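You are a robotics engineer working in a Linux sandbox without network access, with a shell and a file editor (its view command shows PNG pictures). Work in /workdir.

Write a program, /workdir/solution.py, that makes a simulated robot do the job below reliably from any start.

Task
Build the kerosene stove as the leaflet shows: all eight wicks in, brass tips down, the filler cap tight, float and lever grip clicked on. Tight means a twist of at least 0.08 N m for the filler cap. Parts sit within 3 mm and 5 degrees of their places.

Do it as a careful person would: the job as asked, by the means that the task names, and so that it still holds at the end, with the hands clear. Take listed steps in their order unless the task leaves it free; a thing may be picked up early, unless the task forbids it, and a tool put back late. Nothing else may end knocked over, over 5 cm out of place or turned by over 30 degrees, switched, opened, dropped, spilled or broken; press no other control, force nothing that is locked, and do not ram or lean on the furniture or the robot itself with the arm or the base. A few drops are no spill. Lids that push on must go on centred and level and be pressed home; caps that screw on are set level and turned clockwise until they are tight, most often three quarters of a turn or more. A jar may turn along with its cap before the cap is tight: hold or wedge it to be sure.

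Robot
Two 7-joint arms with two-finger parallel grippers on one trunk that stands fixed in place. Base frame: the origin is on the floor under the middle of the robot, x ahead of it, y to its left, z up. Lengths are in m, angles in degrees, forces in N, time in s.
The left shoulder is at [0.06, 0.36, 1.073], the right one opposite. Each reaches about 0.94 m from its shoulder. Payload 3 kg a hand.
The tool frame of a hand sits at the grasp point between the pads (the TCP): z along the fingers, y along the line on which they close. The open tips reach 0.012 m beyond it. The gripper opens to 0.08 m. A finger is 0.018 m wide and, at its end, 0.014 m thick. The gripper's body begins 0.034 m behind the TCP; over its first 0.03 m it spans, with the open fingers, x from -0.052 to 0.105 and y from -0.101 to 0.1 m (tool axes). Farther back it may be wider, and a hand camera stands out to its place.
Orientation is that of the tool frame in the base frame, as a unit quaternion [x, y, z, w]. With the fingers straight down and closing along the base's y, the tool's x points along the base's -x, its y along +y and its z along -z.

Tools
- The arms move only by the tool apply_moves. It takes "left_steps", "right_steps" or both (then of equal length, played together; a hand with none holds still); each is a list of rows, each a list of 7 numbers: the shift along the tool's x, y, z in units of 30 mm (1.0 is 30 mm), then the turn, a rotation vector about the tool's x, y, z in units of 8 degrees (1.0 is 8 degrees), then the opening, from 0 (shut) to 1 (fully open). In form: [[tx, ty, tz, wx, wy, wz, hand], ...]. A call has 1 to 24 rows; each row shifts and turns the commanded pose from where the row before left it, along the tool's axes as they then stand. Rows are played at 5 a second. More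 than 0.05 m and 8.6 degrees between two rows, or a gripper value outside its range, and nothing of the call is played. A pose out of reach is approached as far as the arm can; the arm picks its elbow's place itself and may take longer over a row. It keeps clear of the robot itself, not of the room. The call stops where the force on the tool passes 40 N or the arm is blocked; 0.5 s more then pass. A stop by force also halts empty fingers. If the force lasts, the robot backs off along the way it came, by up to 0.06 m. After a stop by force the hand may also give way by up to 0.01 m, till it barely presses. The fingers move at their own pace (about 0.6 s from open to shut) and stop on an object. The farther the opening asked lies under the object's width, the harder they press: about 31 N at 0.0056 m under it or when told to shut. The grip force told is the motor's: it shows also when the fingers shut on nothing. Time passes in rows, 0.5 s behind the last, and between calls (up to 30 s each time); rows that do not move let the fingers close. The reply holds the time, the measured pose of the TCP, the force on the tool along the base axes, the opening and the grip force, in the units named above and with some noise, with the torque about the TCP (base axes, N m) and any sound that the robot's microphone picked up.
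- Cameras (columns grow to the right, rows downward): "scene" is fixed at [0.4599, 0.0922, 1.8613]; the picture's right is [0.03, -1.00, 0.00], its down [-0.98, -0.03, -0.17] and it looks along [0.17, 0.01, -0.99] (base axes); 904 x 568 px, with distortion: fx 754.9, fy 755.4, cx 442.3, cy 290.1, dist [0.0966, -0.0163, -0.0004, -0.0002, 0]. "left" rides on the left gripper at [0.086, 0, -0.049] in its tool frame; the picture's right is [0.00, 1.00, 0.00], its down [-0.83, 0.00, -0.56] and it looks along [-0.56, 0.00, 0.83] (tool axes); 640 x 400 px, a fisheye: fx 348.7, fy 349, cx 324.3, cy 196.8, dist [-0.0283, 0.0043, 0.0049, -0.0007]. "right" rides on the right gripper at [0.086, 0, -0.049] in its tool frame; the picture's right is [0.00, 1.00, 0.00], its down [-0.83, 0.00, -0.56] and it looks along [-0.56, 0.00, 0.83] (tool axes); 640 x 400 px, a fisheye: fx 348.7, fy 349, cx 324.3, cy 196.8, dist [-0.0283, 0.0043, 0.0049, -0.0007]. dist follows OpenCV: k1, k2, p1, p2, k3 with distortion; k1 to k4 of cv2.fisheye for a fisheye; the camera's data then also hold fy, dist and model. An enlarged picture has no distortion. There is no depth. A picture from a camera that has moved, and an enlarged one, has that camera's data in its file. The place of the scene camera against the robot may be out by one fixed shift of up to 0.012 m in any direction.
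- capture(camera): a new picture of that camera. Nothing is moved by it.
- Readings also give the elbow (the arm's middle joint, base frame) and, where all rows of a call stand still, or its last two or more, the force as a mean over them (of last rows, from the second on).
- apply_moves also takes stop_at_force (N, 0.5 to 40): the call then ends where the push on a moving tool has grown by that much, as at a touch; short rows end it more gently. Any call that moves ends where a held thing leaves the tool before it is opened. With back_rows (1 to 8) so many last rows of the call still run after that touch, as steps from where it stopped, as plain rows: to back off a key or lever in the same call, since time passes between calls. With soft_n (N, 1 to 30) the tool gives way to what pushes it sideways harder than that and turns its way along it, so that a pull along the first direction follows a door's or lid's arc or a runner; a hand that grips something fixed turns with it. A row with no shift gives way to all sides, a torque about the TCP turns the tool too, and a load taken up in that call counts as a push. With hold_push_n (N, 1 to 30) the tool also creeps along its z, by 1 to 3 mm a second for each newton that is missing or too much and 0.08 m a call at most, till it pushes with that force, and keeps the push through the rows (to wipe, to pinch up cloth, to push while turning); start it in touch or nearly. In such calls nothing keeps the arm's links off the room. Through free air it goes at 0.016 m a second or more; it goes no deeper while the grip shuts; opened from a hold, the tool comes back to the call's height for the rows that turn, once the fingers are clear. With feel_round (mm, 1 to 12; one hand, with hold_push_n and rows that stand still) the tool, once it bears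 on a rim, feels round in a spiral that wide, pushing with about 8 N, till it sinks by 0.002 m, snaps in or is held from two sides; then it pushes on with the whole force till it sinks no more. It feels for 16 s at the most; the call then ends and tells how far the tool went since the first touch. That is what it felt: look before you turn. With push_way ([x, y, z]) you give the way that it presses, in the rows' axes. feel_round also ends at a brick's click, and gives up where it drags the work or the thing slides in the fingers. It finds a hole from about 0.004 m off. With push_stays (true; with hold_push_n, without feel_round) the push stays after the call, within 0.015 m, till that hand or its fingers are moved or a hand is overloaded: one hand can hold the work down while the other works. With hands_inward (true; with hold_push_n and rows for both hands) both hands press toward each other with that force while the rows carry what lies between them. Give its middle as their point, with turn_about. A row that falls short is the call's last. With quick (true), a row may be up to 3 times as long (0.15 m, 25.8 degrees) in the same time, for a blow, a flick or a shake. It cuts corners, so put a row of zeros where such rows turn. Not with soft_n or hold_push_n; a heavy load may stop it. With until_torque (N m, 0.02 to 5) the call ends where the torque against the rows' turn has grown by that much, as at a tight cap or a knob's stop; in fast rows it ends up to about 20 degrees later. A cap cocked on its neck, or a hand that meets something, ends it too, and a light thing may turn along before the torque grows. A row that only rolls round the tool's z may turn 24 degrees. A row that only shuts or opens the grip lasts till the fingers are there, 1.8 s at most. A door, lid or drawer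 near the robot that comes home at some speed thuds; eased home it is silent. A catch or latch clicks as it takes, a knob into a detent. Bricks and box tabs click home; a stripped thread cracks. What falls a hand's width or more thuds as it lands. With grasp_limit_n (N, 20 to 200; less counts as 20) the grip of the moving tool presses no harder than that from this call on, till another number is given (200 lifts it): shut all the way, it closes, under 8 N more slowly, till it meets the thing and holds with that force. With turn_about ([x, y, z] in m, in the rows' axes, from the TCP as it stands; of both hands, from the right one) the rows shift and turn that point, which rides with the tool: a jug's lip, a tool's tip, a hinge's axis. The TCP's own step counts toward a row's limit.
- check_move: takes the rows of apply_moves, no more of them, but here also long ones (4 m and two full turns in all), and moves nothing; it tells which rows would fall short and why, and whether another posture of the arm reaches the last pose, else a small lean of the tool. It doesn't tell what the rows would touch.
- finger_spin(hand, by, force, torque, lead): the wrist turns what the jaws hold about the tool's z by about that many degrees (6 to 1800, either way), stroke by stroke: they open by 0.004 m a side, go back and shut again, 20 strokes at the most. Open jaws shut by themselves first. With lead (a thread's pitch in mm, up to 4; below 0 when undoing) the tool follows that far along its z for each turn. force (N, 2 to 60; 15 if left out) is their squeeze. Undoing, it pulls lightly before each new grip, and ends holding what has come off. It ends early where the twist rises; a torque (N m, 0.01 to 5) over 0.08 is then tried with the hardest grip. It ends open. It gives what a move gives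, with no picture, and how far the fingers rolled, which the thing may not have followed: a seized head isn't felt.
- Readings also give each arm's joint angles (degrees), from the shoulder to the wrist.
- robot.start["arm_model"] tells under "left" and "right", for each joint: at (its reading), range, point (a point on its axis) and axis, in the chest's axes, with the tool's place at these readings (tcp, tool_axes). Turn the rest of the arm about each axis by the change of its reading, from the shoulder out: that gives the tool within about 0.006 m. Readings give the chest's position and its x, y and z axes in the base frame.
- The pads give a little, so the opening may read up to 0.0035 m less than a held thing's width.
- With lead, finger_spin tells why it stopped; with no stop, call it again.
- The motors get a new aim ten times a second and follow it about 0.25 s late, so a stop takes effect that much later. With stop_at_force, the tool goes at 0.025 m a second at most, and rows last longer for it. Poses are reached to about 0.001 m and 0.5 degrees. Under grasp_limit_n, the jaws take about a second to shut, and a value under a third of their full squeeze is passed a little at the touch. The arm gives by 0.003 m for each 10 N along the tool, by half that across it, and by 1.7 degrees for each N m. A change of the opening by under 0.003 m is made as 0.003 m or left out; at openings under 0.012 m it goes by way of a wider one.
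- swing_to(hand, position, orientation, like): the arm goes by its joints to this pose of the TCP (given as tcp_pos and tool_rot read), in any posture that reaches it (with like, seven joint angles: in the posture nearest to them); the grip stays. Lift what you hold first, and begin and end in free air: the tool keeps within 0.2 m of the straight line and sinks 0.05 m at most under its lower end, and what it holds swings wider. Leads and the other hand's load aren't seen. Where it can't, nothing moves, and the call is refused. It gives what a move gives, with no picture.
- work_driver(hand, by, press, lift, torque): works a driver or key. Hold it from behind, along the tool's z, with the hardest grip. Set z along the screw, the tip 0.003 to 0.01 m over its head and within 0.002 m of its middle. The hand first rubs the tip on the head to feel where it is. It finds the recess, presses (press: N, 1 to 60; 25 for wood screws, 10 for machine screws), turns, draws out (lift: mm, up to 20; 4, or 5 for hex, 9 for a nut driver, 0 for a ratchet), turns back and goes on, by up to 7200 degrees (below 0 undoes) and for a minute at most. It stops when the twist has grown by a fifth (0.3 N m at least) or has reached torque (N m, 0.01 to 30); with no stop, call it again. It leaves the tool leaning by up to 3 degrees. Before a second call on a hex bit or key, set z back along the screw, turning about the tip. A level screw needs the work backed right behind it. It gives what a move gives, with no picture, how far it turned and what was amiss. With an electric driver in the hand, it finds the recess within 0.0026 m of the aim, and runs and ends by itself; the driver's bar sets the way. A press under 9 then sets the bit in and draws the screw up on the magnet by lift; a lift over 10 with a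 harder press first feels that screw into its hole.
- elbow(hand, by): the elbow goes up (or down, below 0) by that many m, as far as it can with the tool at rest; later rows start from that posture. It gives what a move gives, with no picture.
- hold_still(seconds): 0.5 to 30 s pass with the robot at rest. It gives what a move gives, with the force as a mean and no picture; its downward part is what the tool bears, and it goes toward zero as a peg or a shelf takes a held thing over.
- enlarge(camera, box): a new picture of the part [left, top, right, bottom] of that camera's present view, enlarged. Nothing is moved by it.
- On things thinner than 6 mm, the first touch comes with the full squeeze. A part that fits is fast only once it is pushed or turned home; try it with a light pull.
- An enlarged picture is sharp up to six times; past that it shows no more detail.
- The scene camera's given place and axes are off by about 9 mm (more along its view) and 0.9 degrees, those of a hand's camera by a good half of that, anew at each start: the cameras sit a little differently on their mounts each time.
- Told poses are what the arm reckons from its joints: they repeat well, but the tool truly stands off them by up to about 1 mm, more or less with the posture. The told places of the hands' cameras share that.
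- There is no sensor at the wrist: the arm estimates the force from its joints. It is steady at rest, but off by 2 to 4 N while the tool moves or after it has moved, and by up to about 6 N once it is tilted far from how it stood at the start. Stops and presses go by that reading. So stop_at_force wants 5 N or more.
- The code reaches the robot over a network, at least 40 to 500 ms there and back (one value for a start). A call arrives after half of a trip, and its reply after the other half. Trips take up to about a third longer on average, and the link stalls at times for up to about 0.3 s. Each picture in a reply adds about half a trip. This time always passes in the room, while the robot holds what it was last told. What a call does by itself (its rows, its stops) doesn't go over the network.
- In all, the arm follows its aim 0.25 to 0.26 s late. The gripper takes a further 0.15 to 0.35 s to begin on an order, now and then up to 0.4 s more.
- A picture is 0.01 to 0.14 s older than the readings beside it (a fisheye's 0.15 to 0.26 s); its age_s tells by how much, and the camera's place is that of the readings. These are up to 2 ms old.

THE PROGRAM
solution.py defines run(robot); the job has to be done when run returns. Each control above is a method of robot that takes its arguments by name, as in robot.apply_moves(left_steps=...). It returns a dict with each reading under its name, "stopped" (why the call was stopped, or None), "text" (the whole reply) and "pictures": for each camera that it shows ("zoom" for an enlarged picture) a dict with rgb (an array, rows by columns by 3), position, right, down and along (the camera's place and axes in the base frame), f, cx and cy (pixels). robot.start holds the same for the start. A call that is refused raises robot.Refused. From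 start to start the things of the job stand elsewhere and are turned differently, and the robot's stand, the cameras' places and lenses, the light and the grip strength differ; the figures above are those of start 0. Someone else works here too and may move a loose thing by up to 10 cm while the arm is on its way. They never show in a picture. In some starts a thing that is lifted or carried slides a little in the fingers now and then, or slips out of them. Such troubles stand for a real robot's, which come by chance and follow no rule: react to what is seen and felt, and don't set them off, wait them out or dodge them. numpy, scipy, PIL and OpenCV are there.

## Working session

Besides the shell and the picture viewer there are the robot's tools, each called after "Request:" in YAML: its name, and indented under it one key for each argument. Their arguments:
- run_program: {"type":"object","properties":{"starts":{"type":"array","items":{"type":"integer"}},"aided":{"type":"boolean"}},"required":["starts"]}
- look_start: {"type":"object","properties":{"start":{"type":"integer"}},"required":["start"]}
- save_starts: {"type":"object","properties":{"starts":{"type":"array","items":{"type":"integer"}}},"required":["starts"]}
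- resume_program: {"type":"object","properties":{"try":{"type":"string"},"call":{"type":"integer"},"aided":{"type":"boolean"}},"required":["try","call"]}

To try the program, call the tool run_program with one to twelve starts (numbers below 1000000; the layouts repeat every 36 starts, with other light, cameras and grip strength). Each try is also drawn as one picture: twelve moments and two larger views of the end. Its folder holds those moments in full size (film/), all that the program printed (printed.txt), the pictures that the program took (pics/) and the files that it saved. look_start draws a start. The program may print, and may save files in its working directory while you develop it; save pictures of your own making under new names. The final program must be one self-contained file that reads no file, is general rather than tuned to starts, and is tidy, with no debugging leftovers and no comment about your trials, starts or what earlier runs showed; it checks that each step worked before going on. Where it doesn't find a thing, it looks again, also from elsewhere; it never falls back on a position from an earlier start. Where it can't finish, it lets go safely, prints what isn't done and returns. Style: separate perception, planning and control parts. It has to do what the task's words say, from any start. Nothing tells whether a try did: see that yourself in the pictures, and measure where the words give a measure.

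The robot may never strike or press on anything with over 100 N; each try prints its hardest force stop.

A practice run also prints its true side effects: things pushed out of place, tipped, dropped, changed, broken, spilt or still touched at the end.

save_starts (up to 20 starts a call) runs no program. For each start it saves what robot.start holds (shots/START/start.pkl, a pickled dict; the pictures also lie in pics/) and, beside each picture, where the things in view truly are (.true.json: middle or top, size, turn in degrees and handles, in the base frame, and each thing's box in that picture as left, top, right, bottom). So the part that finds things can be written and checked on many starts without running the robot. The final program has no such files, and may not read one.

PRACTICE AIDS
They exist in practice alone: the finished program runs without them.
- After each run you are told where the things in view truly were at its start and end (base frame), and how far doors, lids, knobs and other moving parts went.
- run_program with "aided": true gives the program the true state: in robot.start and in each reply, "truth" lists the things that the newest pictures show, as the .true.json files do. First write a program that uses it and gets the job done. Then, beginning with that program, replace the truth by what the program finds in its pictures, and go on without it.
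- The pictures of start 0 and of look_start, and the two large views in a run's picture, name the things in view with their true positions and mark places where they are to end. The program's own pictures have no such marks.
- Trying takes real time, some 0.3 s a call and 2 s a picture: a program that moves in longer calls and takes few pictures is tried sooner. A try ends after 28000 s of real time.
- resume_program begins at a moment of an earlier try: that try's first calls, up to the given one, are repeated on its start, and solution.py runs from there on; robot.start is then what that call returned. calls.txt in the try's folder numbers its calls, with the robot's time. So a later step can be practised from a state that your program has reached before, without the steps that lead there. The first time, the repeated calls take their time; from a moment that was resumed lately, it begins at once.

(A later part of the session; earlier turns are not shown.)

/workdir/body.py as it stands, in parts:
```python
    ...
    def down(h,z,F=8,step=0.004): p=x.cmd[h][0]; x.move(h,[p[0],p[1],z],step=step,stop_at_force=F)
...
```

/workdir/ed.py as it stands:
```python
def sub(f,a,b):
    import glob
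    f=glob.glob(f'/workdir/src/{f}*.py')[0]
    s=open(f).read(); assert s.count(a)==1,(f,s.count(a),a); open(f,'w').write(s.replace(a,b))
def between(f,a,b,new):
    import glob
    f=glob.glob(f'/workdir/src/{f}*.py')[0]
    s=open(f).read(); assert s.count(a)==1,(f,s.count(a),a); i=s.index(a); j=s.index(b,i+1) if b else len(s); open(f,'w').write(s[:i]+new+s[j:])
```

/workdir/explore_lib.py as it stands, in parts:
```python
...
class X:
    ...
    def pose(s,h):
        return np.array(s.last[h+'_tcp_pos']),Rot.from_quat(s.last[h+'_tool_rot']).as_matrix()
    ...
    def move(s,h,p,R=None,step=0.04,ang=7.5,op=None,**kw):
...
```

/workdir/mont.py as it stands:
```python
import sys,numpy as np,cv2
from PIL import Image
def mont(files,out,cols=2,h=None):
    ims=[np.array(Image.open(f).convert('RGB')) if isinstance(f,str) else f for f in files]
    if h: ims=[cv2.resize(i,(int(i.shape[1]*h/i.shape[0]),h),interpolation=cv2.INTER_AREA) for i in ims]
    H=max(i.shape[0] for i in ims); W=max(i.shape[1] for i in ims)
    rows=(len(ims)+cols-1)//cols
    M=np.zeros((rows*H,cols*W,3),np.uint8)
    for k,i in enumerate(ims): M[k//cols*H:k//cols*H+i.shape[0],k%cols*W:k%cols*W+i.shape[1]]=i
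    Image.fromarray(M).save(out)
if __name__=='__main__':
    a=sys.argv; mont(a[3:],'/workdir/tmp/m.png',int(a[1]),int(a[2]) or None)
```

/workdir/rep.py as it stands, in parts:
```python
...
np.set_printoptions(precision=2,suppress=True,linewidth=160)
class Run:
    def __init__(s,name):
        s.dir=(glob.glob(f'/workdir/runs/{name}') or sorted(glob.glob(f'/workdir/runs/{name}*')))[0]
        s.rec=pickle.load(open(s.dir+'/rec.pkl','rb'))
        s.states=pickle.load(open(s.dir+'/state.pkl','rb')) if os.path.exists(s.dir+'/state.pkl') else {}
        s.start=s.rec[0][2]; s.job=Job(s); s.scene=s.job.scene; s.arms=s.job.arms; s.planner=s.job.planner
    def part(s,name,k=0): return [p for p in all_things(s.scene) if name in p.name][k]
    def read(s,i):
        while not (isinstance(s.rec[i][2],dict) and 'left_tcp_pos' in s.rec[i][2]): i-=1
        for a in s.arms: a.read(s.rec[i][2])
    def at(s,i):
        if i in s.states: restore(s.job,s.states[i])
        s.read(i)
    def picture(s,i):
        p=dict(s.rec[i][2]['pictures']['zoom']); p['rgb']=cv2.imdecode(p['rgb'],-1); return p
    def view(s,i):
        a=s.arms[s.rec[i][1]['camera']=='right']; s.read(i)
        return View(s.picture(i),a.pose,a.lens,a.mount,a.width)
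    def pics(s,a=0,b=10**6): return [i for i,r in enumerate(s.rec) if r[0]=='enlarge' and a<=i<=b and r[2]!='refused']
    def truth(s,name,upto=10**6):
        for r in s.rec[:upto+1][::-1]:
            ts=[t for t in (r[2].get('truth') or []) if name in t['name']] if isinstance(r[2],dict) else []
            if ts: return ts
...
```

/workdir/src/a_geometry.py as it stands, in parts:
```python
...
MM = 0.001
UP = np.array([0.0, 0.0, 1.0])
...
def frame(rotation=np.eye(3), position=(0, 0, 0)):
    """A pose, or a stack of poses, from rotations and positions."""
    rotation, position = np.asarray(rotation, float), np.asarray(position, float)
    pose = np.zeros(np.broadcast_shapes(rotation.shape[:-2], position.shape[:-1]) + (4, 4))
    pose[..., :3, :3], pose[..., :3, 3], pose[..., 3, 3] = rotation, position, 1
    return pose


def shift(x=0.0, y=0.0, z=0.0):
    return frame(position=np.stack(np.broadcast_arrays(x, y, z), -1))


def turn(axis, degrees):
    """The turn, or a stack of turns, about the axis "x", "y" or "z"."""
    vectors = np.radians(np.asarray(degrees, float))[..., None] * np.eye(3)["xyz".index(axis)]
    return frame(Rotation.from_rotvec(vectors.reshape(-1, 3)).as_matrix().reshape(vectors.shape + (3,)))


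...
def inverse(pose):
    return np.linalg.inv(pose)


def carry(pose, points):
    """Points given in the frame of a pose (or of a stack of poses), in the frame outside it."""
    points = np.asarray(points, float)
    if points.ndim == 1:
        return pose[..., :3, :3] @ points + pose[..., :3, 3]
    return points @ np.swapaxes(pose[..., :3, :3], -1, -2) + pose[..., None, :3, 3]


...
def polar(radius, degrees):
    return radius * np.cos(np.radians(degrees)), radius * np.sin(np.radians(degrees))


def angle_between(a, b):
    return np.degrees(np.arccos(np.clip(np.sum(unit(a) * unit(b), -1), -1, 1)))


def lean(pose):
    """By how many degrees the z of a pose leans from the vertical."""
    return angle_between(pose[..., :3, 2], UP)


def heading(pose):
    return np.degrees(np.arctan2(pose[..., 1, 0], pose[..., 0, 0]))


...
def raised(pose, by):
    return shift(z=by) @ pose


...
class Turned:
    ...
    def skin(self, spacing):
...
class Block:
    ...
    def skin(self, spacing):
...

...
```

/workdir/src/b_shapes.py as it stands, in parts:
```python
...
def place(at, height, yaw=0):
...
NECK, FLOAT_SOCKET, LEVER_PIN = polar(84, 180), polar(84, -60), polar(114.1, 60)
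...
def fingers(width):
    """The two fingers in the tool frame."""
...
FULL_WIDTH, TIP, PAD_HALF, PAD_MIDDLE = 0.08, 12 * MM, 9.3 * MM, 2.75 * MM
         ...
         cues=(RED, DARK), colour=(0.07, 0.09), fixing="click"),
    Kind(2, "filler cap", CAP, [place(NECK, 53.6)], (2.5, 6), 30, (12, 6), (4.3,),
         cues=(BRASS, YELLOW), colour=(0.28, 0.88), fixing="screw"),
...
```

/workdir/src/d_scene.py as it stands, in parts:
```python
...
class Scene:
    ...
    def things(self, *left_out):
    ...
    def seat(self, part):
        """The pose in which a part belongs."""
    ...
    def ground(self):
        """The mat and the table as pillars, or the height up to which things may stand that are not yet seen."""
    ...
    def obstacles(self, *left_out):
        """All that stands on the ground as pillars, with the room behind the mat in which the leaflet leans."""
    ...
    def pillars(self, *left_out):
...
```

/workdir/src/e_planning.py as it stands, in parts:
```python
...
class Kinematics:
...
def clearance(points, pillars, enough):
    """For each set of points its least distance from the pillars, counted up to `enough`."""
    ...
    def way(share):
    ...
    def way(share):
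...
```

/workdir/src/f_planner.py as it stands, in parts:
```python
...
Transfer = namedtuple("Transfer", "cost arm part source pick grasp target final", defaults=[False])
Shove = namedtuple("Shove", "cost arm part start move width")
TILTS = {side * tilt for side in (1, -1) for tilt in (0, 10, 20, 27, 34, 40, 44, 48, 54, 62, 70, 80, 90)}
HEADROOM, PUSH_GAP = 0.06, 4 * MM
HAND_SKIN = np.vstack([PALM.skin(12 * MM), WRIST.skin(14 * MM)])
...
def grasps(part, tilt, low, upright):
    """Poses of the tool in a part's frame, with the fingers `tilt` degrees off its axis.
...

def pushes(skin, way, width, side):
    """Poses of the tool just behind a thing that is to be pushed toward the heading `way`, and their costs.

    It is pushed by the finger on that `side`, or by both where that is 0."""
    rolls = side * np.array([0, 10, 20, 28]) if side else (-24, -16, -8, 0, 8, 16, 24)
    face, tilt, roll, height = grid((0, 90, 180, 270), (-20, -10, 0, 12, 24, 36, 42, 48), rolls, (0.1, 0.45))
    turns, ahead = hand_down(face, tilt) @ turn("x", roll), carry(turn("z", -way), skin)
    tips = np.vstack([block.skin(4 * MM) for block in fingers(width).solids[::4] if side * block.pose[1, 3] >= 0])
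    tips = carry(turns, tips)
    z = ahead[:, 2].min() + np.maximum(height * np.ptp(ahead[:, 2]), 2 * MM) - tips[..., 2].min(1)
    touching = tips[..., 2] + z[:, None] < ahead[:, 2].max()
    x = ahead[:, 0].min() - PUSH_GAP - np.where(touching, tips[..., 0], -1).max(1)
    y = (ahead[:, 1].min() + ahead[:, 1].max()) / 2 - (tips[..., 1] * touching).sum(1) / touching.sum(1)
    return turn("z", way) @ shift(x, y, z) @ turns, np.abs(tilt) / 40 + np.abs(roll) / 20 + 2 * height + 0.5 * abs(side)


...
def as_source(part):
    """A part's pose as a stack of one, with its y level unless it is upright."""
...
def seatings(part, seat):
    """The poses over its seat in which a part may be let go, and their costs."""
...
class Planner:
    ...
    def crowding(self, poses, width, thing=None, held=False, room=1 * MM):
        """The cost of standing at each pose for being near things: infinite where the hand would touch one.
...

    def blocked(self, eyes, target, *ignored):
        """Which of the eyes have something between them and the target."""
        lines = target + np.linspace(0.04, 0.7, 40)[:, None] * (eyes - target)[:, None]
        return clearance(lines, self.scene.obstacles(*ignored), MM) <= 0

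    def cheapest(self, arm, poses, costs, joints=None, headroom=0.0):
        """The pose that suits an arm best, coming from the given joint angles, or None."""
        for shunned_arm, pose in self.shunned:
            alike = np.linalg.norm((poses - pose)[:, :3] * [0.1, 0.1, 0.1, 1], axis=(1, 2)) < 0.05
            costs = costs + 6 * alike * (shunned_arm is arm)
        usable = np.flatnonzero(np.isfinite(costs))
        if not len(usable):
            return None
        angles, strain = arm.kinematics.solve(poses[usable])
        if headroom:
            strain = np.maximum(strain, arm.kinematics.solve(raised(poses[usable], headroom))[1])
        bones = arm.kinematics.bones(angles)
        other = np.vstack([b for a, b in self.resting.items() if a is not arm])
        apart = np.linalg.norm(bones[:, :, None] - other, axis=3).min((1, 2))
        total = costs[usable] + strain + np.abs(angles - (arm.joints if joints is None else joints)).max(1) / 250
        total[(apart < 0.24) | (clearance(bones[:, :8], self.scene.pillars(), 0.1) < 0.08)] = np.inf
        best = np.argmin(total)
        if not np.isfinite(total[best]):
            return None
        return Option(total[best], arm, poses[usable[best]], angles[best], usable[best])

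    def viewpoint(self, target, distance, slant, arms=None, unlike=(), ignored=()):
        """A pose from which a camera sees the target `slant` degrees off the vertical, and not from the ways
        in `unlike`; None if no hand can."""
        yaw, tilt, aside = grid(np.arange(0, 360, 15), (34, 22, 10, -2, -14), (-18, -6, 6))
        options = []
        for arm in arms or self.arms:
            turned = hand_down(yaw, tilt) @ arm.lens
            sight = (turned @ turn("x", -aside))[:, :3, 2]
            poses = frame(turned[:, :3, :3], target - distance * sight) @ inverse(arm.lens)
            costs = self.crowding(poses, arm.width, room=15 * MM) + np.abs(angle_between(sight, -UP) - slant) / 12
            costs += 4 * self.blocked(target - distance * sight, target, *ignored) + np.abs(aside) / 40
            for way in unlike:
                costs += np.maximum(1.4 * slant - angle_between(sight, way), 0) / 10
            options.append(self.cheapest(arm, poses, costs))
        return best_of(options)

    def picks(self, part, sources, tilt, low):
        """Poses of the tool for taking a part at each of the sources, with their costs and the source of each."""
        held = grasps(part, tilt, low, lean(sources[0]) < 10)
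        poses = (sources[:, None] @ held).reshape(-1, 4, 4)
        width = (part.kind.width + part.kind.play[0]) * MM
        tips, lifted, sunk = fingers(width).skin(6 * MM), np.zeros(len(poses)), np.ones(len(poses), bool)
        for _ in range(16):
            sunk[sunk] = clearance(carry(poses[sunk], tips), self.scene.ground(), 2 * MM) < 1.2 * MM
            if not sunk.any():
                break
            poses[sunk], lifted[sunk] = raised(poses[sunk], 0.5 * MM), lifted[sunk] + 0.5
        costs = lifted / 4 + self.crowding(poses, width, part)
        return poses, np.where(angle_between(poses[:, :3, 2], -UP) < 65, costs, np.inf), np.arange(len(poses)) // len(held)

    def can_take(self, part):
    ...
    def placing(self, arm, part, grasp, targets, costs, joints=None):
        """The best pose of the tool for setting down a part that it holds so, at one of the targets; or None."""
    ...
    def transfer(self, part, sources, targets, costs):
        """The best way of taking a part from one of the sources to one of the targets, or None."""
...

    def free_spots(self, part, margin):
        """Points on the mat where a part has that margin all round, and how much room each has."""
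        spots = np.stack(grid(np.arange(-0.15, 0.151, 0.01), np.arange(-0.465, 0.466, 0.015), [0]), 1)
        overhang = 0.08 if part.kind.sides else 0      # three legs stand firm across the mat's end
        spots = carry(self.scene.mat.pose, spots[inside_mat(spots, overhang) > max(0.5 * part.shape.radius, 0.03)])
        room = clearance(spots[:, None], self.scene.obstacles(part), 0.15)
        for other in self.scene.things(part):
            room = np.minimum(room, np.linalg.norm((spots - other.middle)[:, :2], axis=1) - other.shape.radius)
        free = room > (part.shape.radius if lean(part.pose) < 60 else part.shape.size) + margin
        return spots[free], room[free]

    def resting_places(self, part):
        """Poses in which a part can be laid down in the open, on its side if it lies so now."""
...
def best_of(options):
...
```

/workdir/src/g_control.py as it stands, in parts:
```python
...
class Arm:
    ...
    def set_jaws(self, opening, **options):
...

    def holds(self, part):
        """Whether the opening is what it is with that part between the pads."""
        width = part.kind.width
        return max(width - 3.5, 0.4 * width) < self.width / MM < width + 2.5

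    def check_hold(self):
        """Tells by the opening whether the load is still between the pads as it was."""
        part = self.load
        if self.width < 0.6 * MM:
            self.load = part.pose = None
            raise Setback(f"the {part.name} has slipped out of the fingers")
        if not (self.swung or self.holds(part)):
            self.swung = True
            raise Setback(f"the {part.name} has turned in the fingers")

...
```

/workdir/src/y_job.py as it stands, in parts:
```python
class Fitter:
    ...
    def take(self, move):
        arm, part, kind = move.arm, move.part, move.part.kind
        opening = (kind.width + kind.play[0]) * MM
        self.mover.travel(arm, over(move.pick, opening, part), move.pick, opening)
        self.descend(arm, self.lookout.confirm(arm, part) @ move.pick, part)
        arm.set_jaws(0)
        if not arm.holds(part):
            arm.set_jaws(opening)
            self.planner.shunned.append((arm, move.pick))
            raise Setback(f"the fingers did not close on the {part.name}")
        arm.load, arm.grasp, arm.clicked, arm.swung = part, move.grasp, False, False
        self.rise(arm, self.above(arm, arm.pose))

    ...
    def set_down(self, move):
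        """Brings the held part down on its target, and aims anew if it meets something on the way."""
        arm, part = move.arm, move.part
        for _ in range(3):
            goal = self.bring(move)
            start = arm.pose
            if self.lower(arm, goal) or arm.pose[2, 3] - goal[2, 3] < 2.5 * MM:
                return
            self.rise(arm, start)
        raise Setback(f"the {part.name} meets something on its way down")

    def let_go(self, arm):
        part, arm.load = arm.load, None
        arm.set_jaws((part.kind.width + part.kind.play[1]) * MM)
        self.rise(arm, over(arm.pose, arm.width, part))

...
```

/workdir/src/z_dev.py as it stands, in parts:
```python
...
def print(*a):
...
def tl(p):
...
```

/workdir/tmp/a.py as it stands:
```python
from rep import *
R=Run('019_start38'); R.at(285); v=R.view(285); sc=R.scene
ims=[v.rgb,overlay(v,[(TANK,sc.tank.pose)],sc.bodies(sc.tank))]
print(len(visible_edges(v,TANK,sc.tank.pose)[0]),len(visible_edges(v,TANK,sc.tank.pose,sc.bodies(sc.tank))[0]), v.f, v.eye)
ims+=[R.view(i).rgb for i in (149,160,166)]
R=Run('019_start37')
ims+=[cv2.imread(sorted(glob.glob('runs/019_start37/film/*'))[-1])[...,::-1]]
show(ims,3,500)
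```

View /workdir/tmp/m.png

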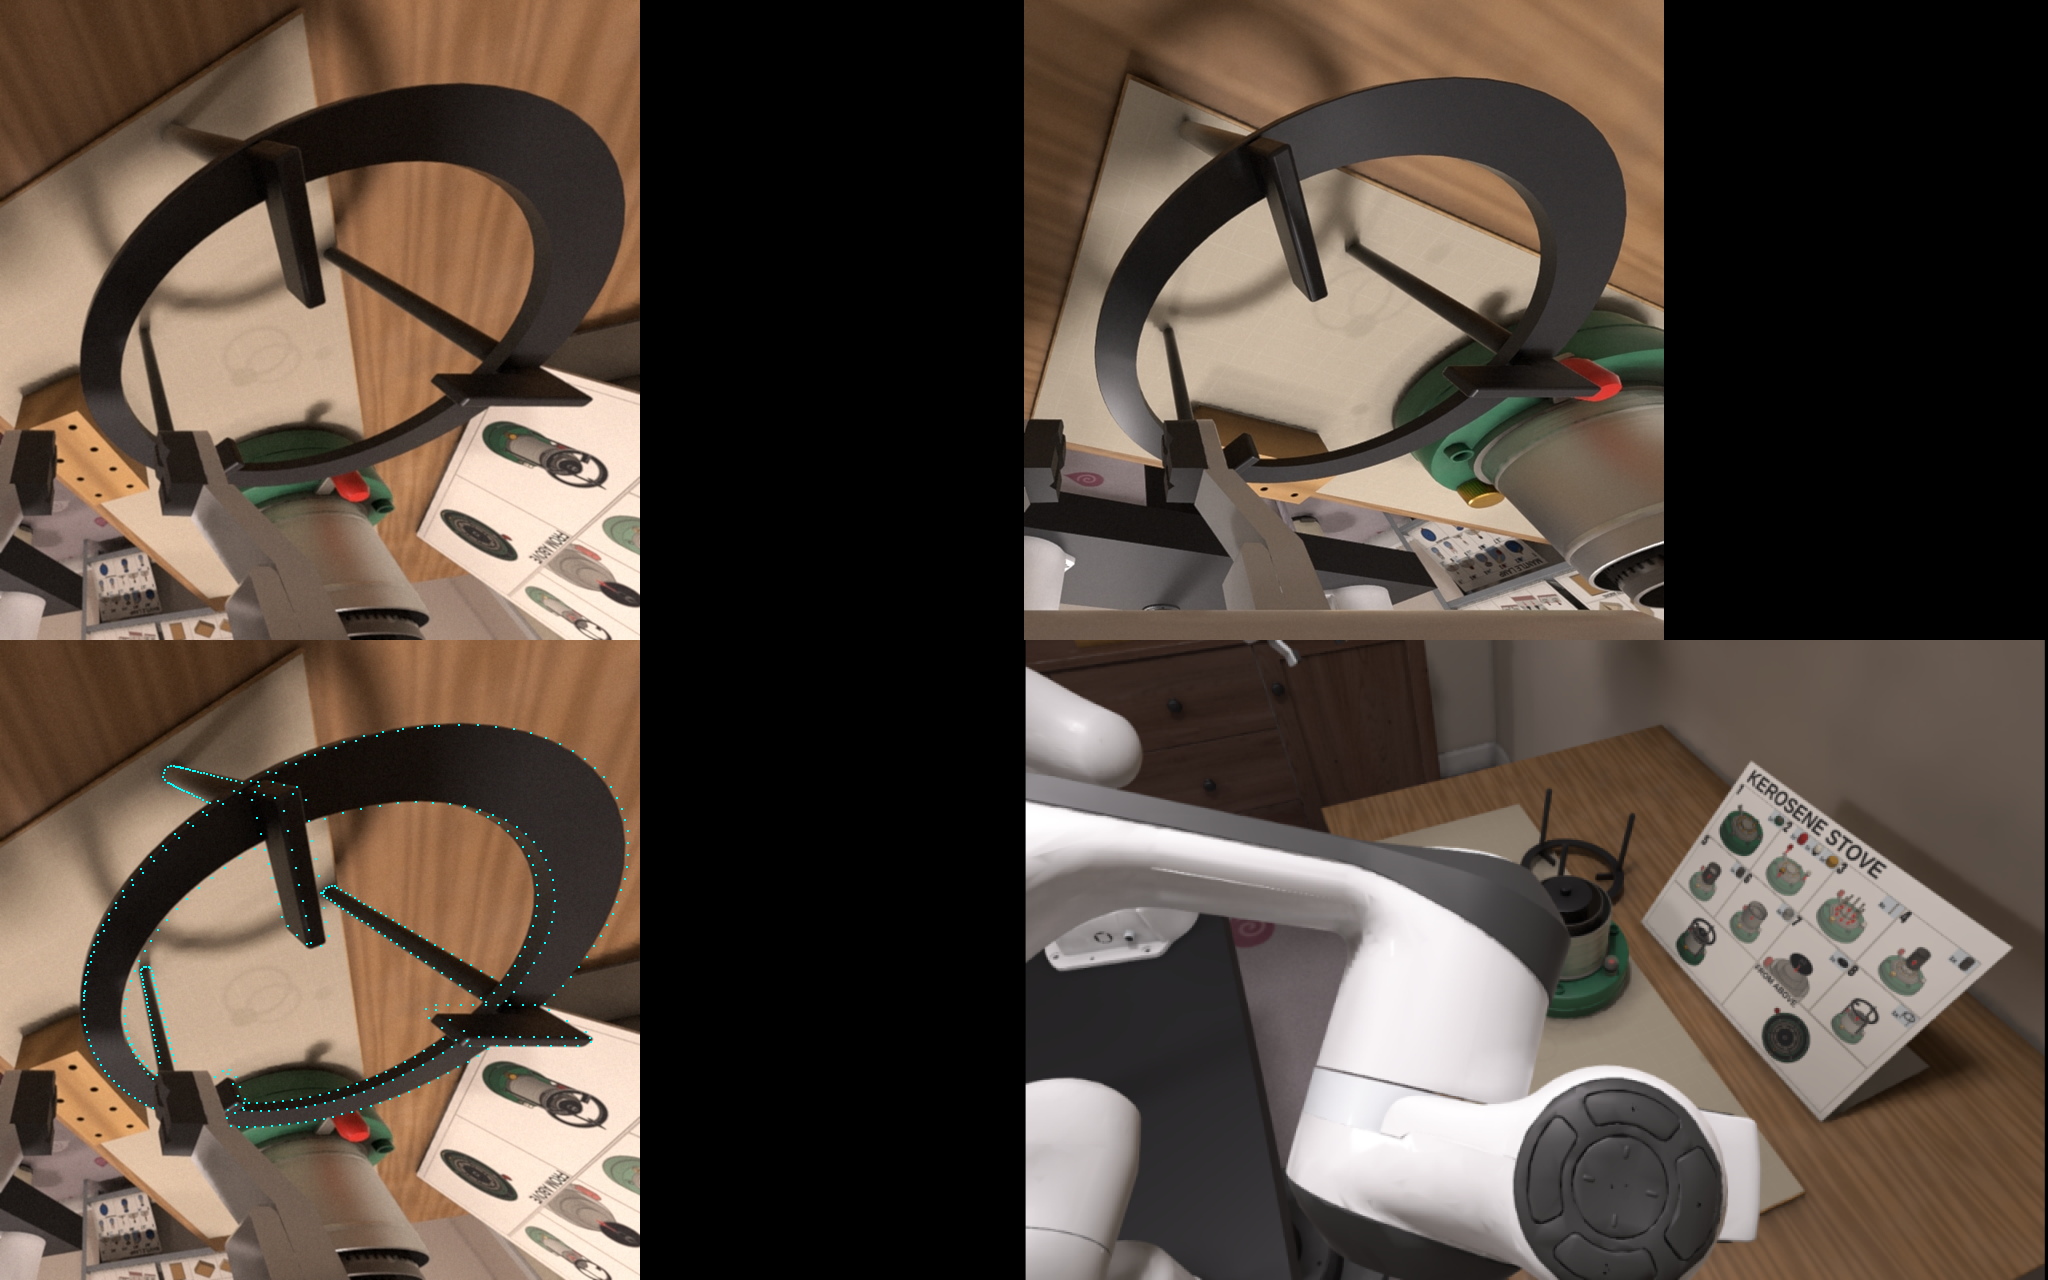

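```bash
cd /workdir && sed -i 's/^class Run:/Arm.check_hold=lambda self:None\nclass Run:/' rep.py && rm tmp/m.png && python < tmp/a.py && cat > tmp/b.py <<'E'
from rep import *
import time
R=Run('019_start37')
for i in (177,208,232):
    R.at(i); sc,pl=R.scene,R.planner; p=R.part('float')
    seats=seatings(p,sc.seat(p))
    print(i,p.middle,heading(p.pose@turn('y',-90)),'can_take',pl.can_take(p),'direct',pl.transfer(p,as_source(p),*seats))
    places=pl.resting_places(p); print(np.unique(places[:,:2,3].round(1),axis=0).tolist(), len(places))
    on=pl.transfer(p,places,*seats); print('onward',on and (on.cost,on.arm.hand,on.source[:3,3],tl(on.pick),tl(on.target@on.grasp)))
    for tilt in sorted(TILTS):
        poses,c,_=pl.picks(p,as_source(p),tilt,14.5)
        pls=[pl.placing(a,p,grasps(p,tilt,14.5,True)[0],*seats) for a in R.arms]
        if np.isfinite(c).any() or any(pls): print('  ',tilt,c.round(1),[o and (round(o.cost,1),tl(o.pose)) for o in pls])
E
python < tmp/b.py
```

```text
633 0 339.3 [ 0.78 -0.26  0.84]
177 [0.71 0.03 0.76] -101.23580932463689 can_take False direct None
[[0.6, 0.0], [0.6, 0.1], [0.6, 0.4], [0.7, -0.4], [0.7, -0.3], [0.7, -0.2], [0.7, -0.1], [0.7, -0.0], [0.7, 0.1], [0.7, 0.4], [0.8, -0.3], [0.8, -0.2], [0.8, 0.2], [0.9, 0.2]] 288
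onward (np.float64(8.034386369042686), 'right', array([ 0.66, -0.03,  0.76]), '-40/52', '-150/-44')
   -48 [inf inf] [None, (np.float64(3.7), '-140/-48')]
   -44 [inf inf] [None, (np.float64(3.0), '-140/-44')]
   -40 [inf inf] [None, (np.float64(2.4), '-150/-40')]
   -34 [inf inf] [None, (np.float64(1.9), '-150/-34')]
   -27 [inf inf] [None, (np.float64(2.3), '-150/-27')]
   27 [inf inf] [None, (np.float64(2.5), '20/27')]
   34 [inf inf] [None, (np.float64(2.4), '0/34')]
   40 [inf inf] [None, (np.float64(2.7), '0/40')]
   44 [inf inf] [None, (np.float64(3.3), '0/44')]
   48 [inf inf] [None, (np.float64(4.1), '0/48')]
208 [ 0.67 -0.03  0.76] -101.21629751992036 can_take False direct None
[[0.6, 0.0], [0.6, 0.1], [0.6, 0.4], [0.7, -0.4], [0.7, -0.3], [0.7, -0.2], [0.7, -0.1], [0.7, -0.0], [0.7, 0.1], [0.7, 0.4], [0.8, -0.3], [0.8, -0.2], [0.8, 0.2], [0.9, 0.2]] 288
onward (np.float64(8.033186369040582), 'right', array([ 0.66, -0.03,  0.76]), '-40/52', '-150/-44')
   -48 [inf inf] [None, (np.float64(3.7), '-140/-48')]
   -44 [inf inf] [None, (np.float64(3.0), '-140/-44')]
   -40 [inf inf] [None, (np.float64(2.4), '-150/-40')]
   -34 [inf inf] [None, (np.float64(2.0), '-150/-34')]
   -27 [inf inf] [None, (np.float64(2.3), '-150/-27')]
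   27 [inf inf] [None, (np.float64(2.5), '20/27')]
   34 [inf inf] [None, (np.float64(2.4), '0/34')]
   40 [inf inf] [None, (np.float64(2.7), '0/40')]
   44 [inf inf] [None, (np.float64(3.3), '0/44')]
   48 [inf inf] [None, (np.float64(4.1), '0/48')]
232 [0.64 0.04 0.76] -60.46971052497237 can_take False direct None
[[0.6, 0.0], [0.6, 0.1], [0.6, 0.4], [0.7, -0.4], [0.7, -0.3], [0.7, -0.2], [0.7, -0.1], [0.7, -0.0], [0.7, 0.1], [0.7, 0.4], [0.8, -0.3], [0.8, -0.2], [0.8, 0.2], [0.9, 0.2]] 288
onward (np.float64(7.914299111194085), 'right', array([ 0.74, -0.37,  0.76]), '80/52', '-150/-44')
   -48 [inf inf] [None, (np.float64(3.7), '-140/-48')]
   -44 [inf inf] [None, (np.float64(3.0), '-140/-44')]
   -40 [inf inf] [None, (np.float64(2.4), '-150/-40')]
   -34 [inf inf] [None, (np.float64(2.0), '-150/-34')]
   -27 [inf inf] [None, (np.float64(2.3), '-150/-27')]
   27 [inf inf] [None, (np.float64(2.5), '20/27')]
   34 [inf inf] [None, (np.float64(2.4), '0/34')]
   40 [inf inf] [None, (np.float64(2.7), '0/40')]
   44 [inf inf] [None, (np.float64(3.3), '0/44')]
   48 [inf inf] [None, (np.float64(4.1), '0/48')]
```

View /workdir/tmp/m.png

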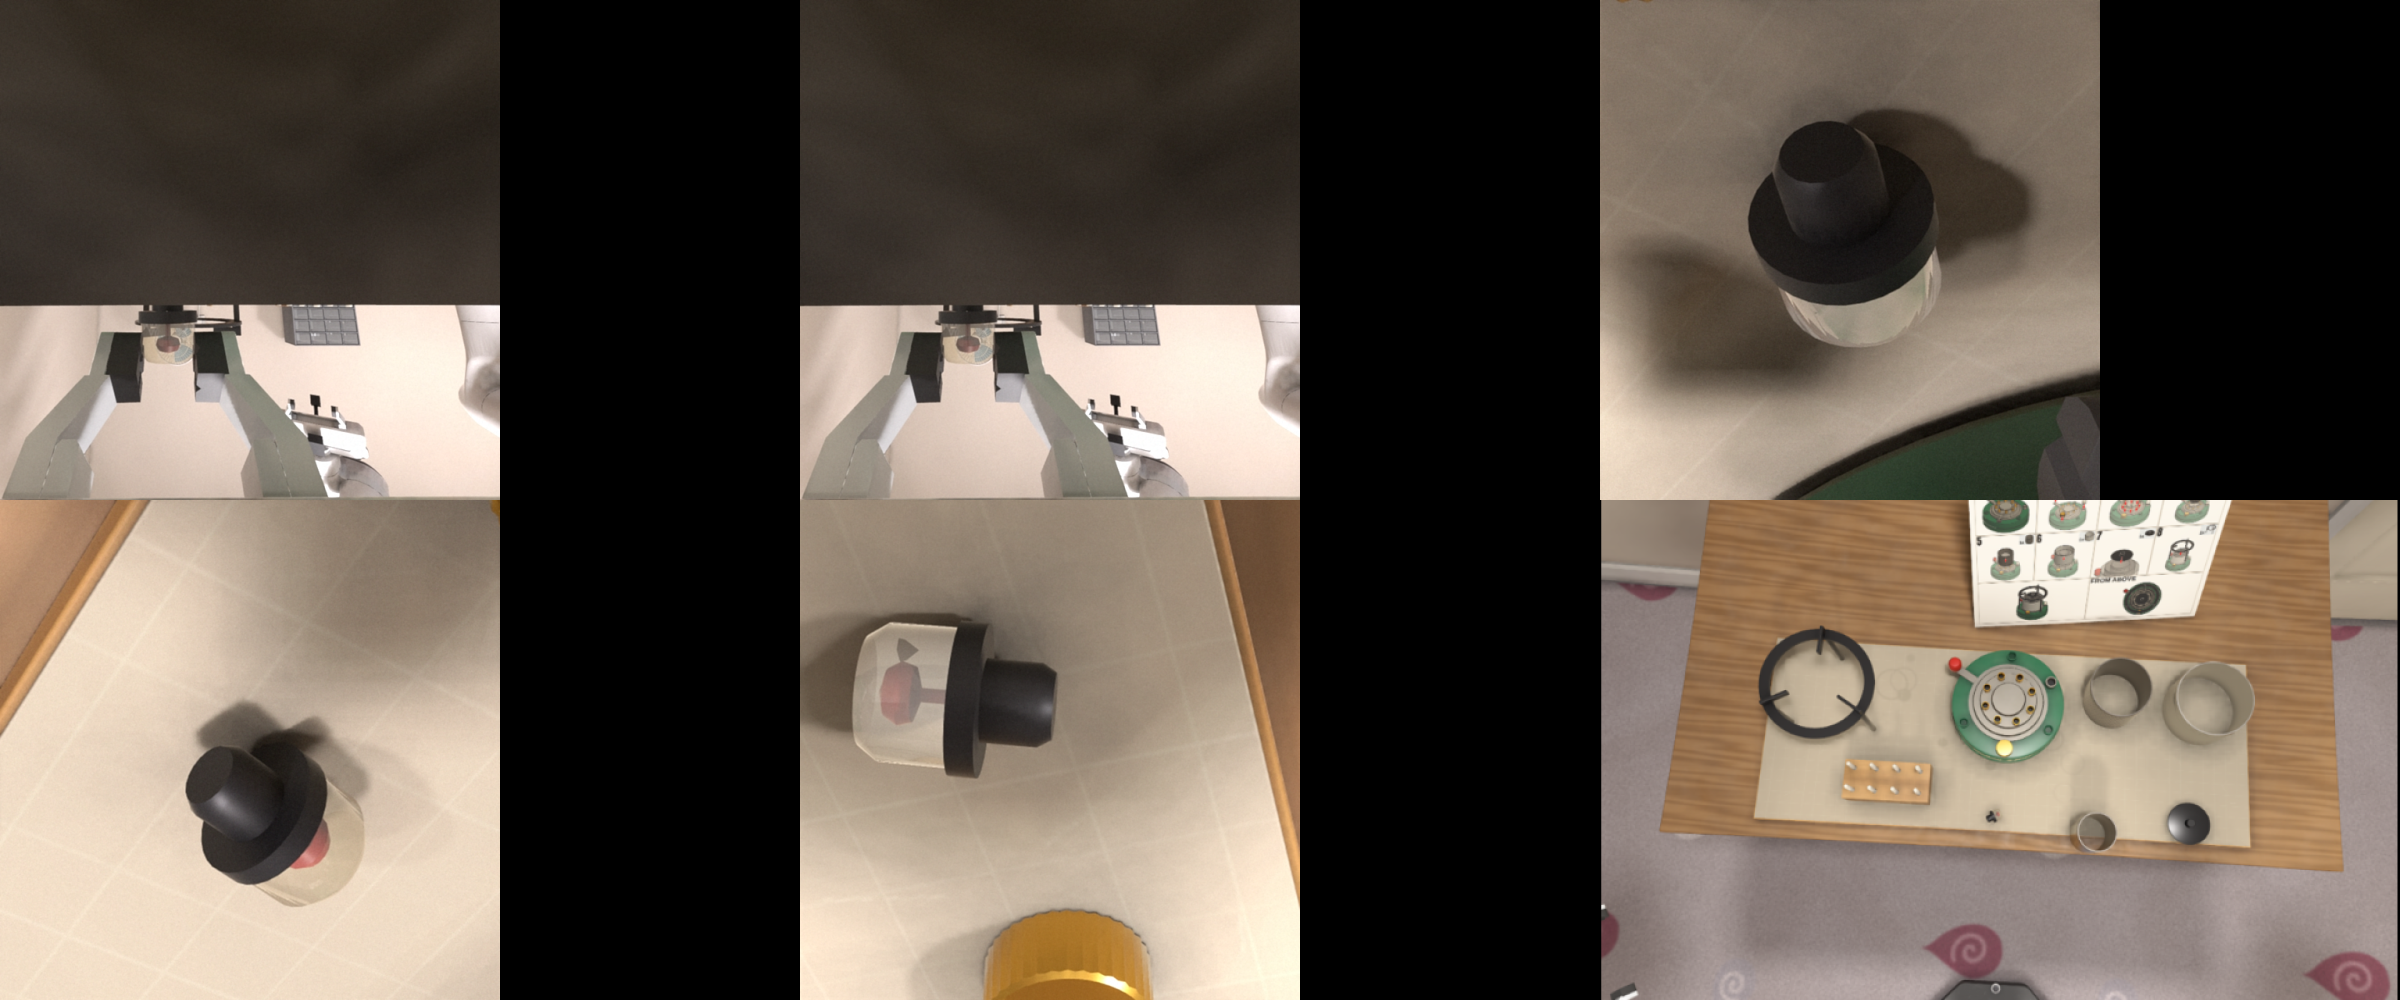

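```bash
cd /workdir && cat > tmp/b.py <<'E'
from rep import *
R=Run('019_start37')
for i in (177,232):
    R.at(i); sc,pl=R.scene,R.planner; p=R.part('float')
    for tilt in (-48,-34,-20,0,10,20,34,48):
        poses,c,_=pl.picks(p,as_source(p),tilt,14.5)
        for T in poses:
            gaps={t.name:clearance(carry(T,HAND_SKIN),t.shape.pillars(t.pose),0.02) for t in sc.things()}
            gaps['ground']=clearance(carry(T,HAND_SKIN),sc.ground(),0.02)
            f=fingers(0.0344).skin(4*MM)
            gaps['fg']=clearance(carry(T,f),sc.ground(),0.02)
            print(i,tilt,tl(T),round((T[2,3]-sc.floor)*1e3),round(float(angle_between(T[:3,2],-UP))),{k:round(float(v)*1e3,1) for k,v in gaps.items() if v<0.01})
E
python < tmp/b.py
```

```text
177 -48 79/-36 16 144 {'tank': 0.0, 'float': 0.0, 'inner sleeve': 0.0, 'ground': 0.0, 'fg': 0.0}
177 -48 79/48 16 48 {'tank': 0.0, 'inner sleeve': 4.6, 'ground': 6.3, 'fg': 1.2}
177 -34 79/-50 17 130 {'tank': 0.0, 'float': 0.0, 'inner sleeve': 0.0, 'ground': 0.0, 'fg': 0.0}
177 -34 79/62 15 62 {'tank': 0.0, 'inner sleeve': 0.0, 'ground': 0.0, 'fg': 1.3}
177 -20 79/-64 17 116 {'tank': 0.0, 'float': 0.0, 'inner sleeve': 0.0, 'ground': 0.0, 'fg': 0.0}
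177 -20 79/76 13 76 {'tank': 0.0, 'inner sleeve': 0.0, 'ground': 0.0, 'fg': 1.2}
177 0 79/-84 14 96 {'tank': 0.0, 'inner sleeve': 0.0, 'ground': 0.0, 'fg': 1.7}
177 0 -101/84 14 96 {'tank': 0.0, 'inner sleeve': 0.0, 'ground': 0.0, 'fg': 1.7}
177 10 -101/-86 12 86 {'tank': 0.0, 'inner sleeve': 0.0, 'ground': 0.0, 'fg': 1.7}
177 10 -101/74 18 106 {'tank': 0.0, 'inner sleeve': 0.0, 'ground': 0.0, 'fg': 0.0}
177 20 -101/-76 13 76 {'tank': 0.0, 'inner sleeve': 0.0, 'ground': 0.0, 'fg': 1.2}
177 20 -101/64 17 116 {'tank': 0.0, 'inner sleeve': 0.0, 'ground': 0.0, 'fg': 0.0}
177 34 -101/-62 15 62 {'tank': 0.0, 'inner sleeve': 0.0, 'ground': 0.0, 'fg': 1.3}
177 34 -101/50 17 130 {'tank': 0.0, 'float': 0.6, 'inner sleeve': 0.0, 'ground': 0.0, 'fg': 0.0}
177 48 -101/-48 16 48 {'tank': 0.0, 'inner sleeve': 4.6, 'ground': 0.0, 'fg': 1.2}
177 48 -101/36 16 144 {'tank': 0.0, 'float': 0.0, 'inner sleeve': 0.0, 'ground': 0.0, 'fg': 0.0}
232 -48 120/-36 16 144 {'tank': 0.0, 'float': 0.0, 'inner sleeve': 0.0, 'ground': 0.0, 'fg': 0.0}
232 -48 120/48 17 48 {'tank': 0.0, 'inner sleeve': 0.0, 'ground': 6.8, 'fg': 1.7}
232 -34 120/-50 17 130 {'tank': 0.0, 'float': 0.0, 'inner sleeve': 0.0, 'ground': 0.0, 'fg': 0.0}
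232 -34 120/62 15 62 {'tank': 0.0, 'inner sleeve': 0.0, 'ground': 0.0, 'fg': 1.2}
232 -20 120/-64 17 116 {'tank': 0.0, 'float': 0.0, 'inner sleeve': 0.0, 'outer sleeve': 3.9, 'ground': 0.0, 'fg': 0.0}
232 -20 120/76 14 76 {'tank': 0.0, 'inner sleeve': 0.0, 'outer sleeve': 0.0, 'ground': 0.0, 'fg': 1.6}
232 0 120/-84 14 96 {'tank': 0.0, 'inner sleeve': 0.0, 'outer sleeve': 0.0, 'ground': 0.0, 'fg': 1.6}
232 0 -60/84 14 96 {'tank': 0.0, 'inner sleeve': 0.0, 'outer sleeve': 0.0, 'ground': 0.0, 'fg': 1.6}
232 10 -60/-86 12 86 {'tank': 0.0, 'inner sleeve': 0.0, 'outer sleeve': 0.0, 'ground': 0.0, 'fg': 1.6}
232 10 -60/74 18 106 {'tank': 0.0, 'inner sleeve': 0.0, 'outer sleeve': 0.0, 'ground': 0.0, 'fg': 0.0}
232 20 -60/-76 14 76 {'tank': 0.0, 'inner sleeve': 0.0, 'outer sleeve': 0.0, 'ground': 0.0, 'fg': 1.6}
232 20 -60/64 17 116 {'tank': 0.0, 'inner sleeve': 0.0, 'outer sleeve': 3.9, 'ground': 0.0, 'fg': 0.0}
232 34 -60/-62 15 62 {'tank': 0.0, 'inner sleeve': 0.0, 'ground': 0.0, 'fg': 1.2}
232 34 -60/50 17 130 {'tank': 0.0, 'float': 0.7, 'inner sleeve': 0.0, 'ground': 0.0, 'fg': 0.0}
232 48 -60/-48 17 48 {'tank': 0.0, 'inner sleeve': 0.0, 'ground': 0.0, 'fg': 1.7}
232 48 -60/36 16 144 {'tank': 0.0, 'float': 0.0, 'inner sleeve': 0.0, 'ground': 0.0, 'fg': 0.0}
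```

```bash
cd /workdir && sed -i 's/(-48,-34,-20,0,10,20,34,48)/(-120,-105,-90,-80,-70,70,80,90,105,120)/; s/^            print(i,tilt/            if angle_between(T[:3,2],-UP)<65: print(i,tilt/' tmp/b.py && python < tmp/b.py
```

```text
177 -120 79/-24 16 24 {'tank': 0.0, 'ground': 7.9, 'fg': 1.7}
177 -105 79/-9 15 9 {'tank': 0.0, 'fg': 1.4}
177 -90 79/6 14 6 {'tank': 0.0, 'fg': 1.6}
177 -80 79/16 16 16 {'tank': 0.0, 'fg': 1.6}
177 -70 79/26 16 26 {'tank': 0.0, 'fg': 1.6}
177 70 -101/-26 16 26 {'tank': 0.0, 'ground': 4.6, 'fg': 1.6}
177 80 -101/-16 16 16 {'tank': 0.0, 'fg': 1.6}
177 90 -101/-6 14 6 {'tank': 0.0, 'fg': 1.6}
177 105 -101/9 15 9 {'tank': 0.0, 'fg': 1.4}
177 120 -101/24 16 24 {'tank': 0.0, 'fg': 1.7}
232 -120 120/-24 16 24 {'ground': 7.7, 'fg': 1.6}
232 -105 120/-9 15 9 {'tank': 5.8, 'fg': 1.3}
232 -90 120/6 14 6 {'tank': 0.0, 'fg': 1.5}
232 -80 120/16 16 16 {'tank': 0.0, 'fg': 1.6}
232 -70 120/26 16 26 {'tank': 0.0, 'fg': 1.5}
232 70 -60/-26 16 26 {'tank': 0.0, 'ground': 4.6, 'fg': 1.5}
232 80 -60/-16 16 16 {'tank': 0.0, 'fg': 1.6}
232 90 -60/-6 14 6 {'tank': 0.0, 'fg': 1.5}
232 105 -60/9 15 9 {'tank': 5.8, 'fg': 1.3}
232 120 -60/24 16 24 {'fg': 1.6}
```

```bash
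cd /workdir && cat > tmp/e.py <<'E'
from ed import *
sub('b','[place(NECK, 53.6)], (2.5, 6), 30','[place(NECK, 53.6)], (3.2, 6), 30')
sub('f','54, 62, 70, 80, 90)}','54, 62, 70, 80, 90, 105, 120)}')
sub('f','''def pushes(skin''','''def ways_to_hold(part, source, target):
    """The ways of holding a part that is to go from one pose to another, the best first: each a cost and grasps."""
    ways = [(k, grasps(part, tilt, low, lean(source) < 10)) for tilt in TILTS for k, low in enumerate(part.kind.lows)]
    if part.small and min(lean(source), lean(target)) > 60:
        end_to_end = turn("y", 90) @ turn("z", [90, -90]) @ shift(z=-PAD_MIDDLE)
        ways += [(0.5, frame(position=part.shape.middle) @ turn("z", tilt) @ end_to_end) for tilt in (0, 12, -12, 24, -24)]
    ways = [(cost, held[(slant(source @ held) < 65) & (slant(target @ held) < 92)]) for cost, held in ways]
    return sorted(((cost + (slant(source @ held) + slant(target @ held)).min() / 50, held) for cost, held in ways if len(held)),
                  key=lambda way: way[0])


def slant(tool):
    """By how many degrees the fingers point off straight down."""
    return 180 - lean(tool)


def span(part, grasp, play=0.0):
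    """A part's thickness between the pads when it is held so, with some play (mm) added."""
    return (part.shape.height if abs(grasp[2, 1]) > 0.7 else part.kind.width * MM) + play * MM


def pushes(skin''')
between('f','''    def blocked(self''','''    def cheapest(''','''    def blocked(self, eyes, targets, *ignored):
        """Which of the eyes have something between them and their targets."""
        lines = targets[..., None, :] + np.linspace(0.04, 0.8, 40)[:, None] * (eyes - targets)[:, None]
        return clearance(lines, self.scene.obstacles(*ignored), 2 * MM) < 1.5 * MM

    def working(self, poses, width, part, held=False):
        """The cost of each pose for working on a part: crowding, and loose things in the camera's way just above it."""
        costs, scene = self.crowding(poses, width, part, held), self.scene
        free = np.isfinite(costs)
        eyes = carry(raised(poses[free], 0.025), self.arms[0].lens[:3, 3])
        costs[free] += 4 * self.blocked(eyes, poses[free, :3, 3], part, scene.tank, *[p for p in scene.parts if p.fitted])
        return costs

''')
sub('f','''    def viewpoint(self, target, distance, slant, arms=None, unlike=(), ignored=()):
        """A pose from which a camera sees the target `slant` degrees off the vertical, and not from the ways''','''    def viewpoint(self, target, distance, angle, arms=None, unlike=(), ignored=()):
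        """A pose from which a camera sees the target `angle` degrees off the vertical, and not from the ways''')
sub('f','angle_between(sight, -UP) - slant) / 12','angle_between(sight, -UP) - angle) / 12')
sub('f','np.maximum(1.4 * slant - angle_between','np.maximum(1.4 * angle - angle_between')
between('f','''    def picks(self''','''    def free_spots(''','''    def picks(self, part, sources, held):
        """Poses of the tool for taking a part at each of the sources by each of the grasps, and their costs."""
        poses, width = (sources[:, None] @ held).reshape(-1, 4, 4), span(part, held[0], part.kind.play[0])
        tips, lifted, sunk = fingers(width).skin(6 * MM), np.zeros(len(poses)), np.ones(len(poses), bool)
        beneath = self.scene.ground() if lean(sources[0]) < 60 else self.scene.pillars(part)
        deepest = PAD_HALF * np.abs(polar(1, slant(poses))).sum(0)
        while sunk.any():
            sunk[sunk] = clearance(carry(poses[sunk], tips), beneath, 2 * MM) < 1.2 * MM
            sunk &= lifted < deepest - 2.2 * MM
            poses[sunk], lifted[sunk] = raised(poses[sunk], 0.5 * MM), lifted[sunk] + 0.5 * MM
        return poses, lifted / (4 * MM) + self.working(poses, width, part)

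    def can_take(self, part):
        sources = as_source(part)
        return any(np.isfinite(self.picks(part, sources, held)[1]).any() for _, held in ways_to_hold(part, *sources[[0, 0]]))

    def placing(self, arm, part, grasp, targets, costs, joints=None):
        """The best pose of the tool for setting down a part that it holds so, at one of the targets; or None."""
        poses, width = targets @ grasp, span(part, grasp, part.kind.play[1])
        return self.cheapest(arm, poses, costs + self.working(poses, width, part, held=True), joints, HEADROOM)

    def transfer(self, part, sources, targets, costs):
        """The best way of taking a part from one of the sources to one of the targets, or None."""
        best = None
        for base, held in ways_to_hold(part, sources[0], targets[0]):
            if best and best.cost < base + 1.5:
                break
            arms = [arm for arm in self.arms if len(sources) == 1 or self.placing(arm, part, held[0], targets, costs)]
            poses, pick_costs = self.picks(part, sources, held) if arms else (None, None)
            for arm in arms:
                pick = self.cheapest(arm, poses, base + pick_costs, headroom=HEADROOM)
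                if pick and not (best and best.cost < pick.cost):
                    source = sources[pick.index // len(held)]
                    grasp = inverse(source) @ pick.pose
                    put = self.placing(arm, part, grasp, targets, costs, pick.joints)
                    if put:
                        best = best_of([best, Transfer(pick.cost + put.cost, arm, part, source, pick.pose, grasp,
                                                       targets[put.index])])
        return best

''')
between('g','''    def holds(self, part):''','''    def check_hold(''','''    def holds(self, part, grasp):
        """Whether the opening is what it is with that part held so."""
        width = span(part, grasp)
        return max(width - 3.5 * MM, 0.4 * width) < self.width < width + 2.5 * MM

''')
sub('g','self.holds(part))','self.holds(part, self.grasp))')
sub('y','''        arm, part, kind = move.arm, move.part, move.part.kind
        opening = (kind.width + kind.play[0]) * MM
''','''        arm, part = move.arm, move.part
        opening = span(part, move.grasp, part.kind.play[0])
''')
sub('y','''        if not arm.holds(part):
            arm.set_jaws(opening)''','''        if not arm.holds(part, move.grasp):
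            arm.set_jaws(opening)''')
sub('y','if not arm.holds(part):','if not arm.holds(part, inverse(part.pose) @ start):')
sub('y','arm.set_jaws((part.kind.width + part.kind.play[1]) * MM)','arm.set_jaws(span(part, arm.grasp, part.kind.play[1]))')
E
python < tmp/e.py && sed -i 's/\bslant\b/angle/g' src/h_lookout.py && sed -i 's/for least, span, weight/for least, reach, weight/' src/f_planner.py && grep -n 'span' src/*.py | cut -c1-170
```

```text
src/d_scene.py:3:def slides(span, step, rise=(0,)):
src/d_scene.py:5:    way = np.arange(-span, span + step / 2, step)
src/d_scene.py:20:        span = max(angle_between(rays[:, None], rays).max(), 1)
src/d_scene.py:21:        middles.append(view.eye + view.rays(np.array(cv2.minAreaRect(hull)[0])) * 99 * MM / np.sin(np.radians(span / 2)))
src/d_scene.py:281:    def follow(self, views, thing, span):
src/d_scene.py:282:        """The pose of a thing that has at most slid `span` mm since it was last seen, and its score."""
src/d_scene.py:285:        pose = best_move(views, shape, thing.pose, slides(span, 1), 0.8 * MM, others)
src/e_planning.py:70:        count, span = np.searchsorted(zs, top + enough), np.hypot(length, width) + outer + enough
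src/e_planning.py:71:        near = np.flatnonzero((np.abs(xs[:count] - x) < span) & (np.abs(ys[:count] - y) < span))
src/f_planner.py:46:def span(part, grasp, play=0.0):
src/f_planner.py:97:        for skin, pillars, least, span, weight in (
src/f_planner.py:102:            gaps = gaps_at(poses[free], skin, pillars, least, least + span)
src/f_planner.py:103:            costs[free] += np.where(gaps >= least, weight * (1 - (gaps - least) / span) ** 2, np.inf)
src/f_planner.py:158:        poses, width = (sources[:, None] @ held).reshape(-1, 4, 4), span(part, held[0], part.kind.play[0])
src/f_planner.py:174:        poses, width = targets @ grasp, span(part, grasp, part.kind.play[1])
src/g_control.py:79:        width = span(part, grasp)
src/y_job.py:35:        opening = span(part, move.grasp, part.kind.play[0])
src/y_job.py:77:        arm.set_jaws(span(part, arm.grasp, part.kind.play[1]))
```

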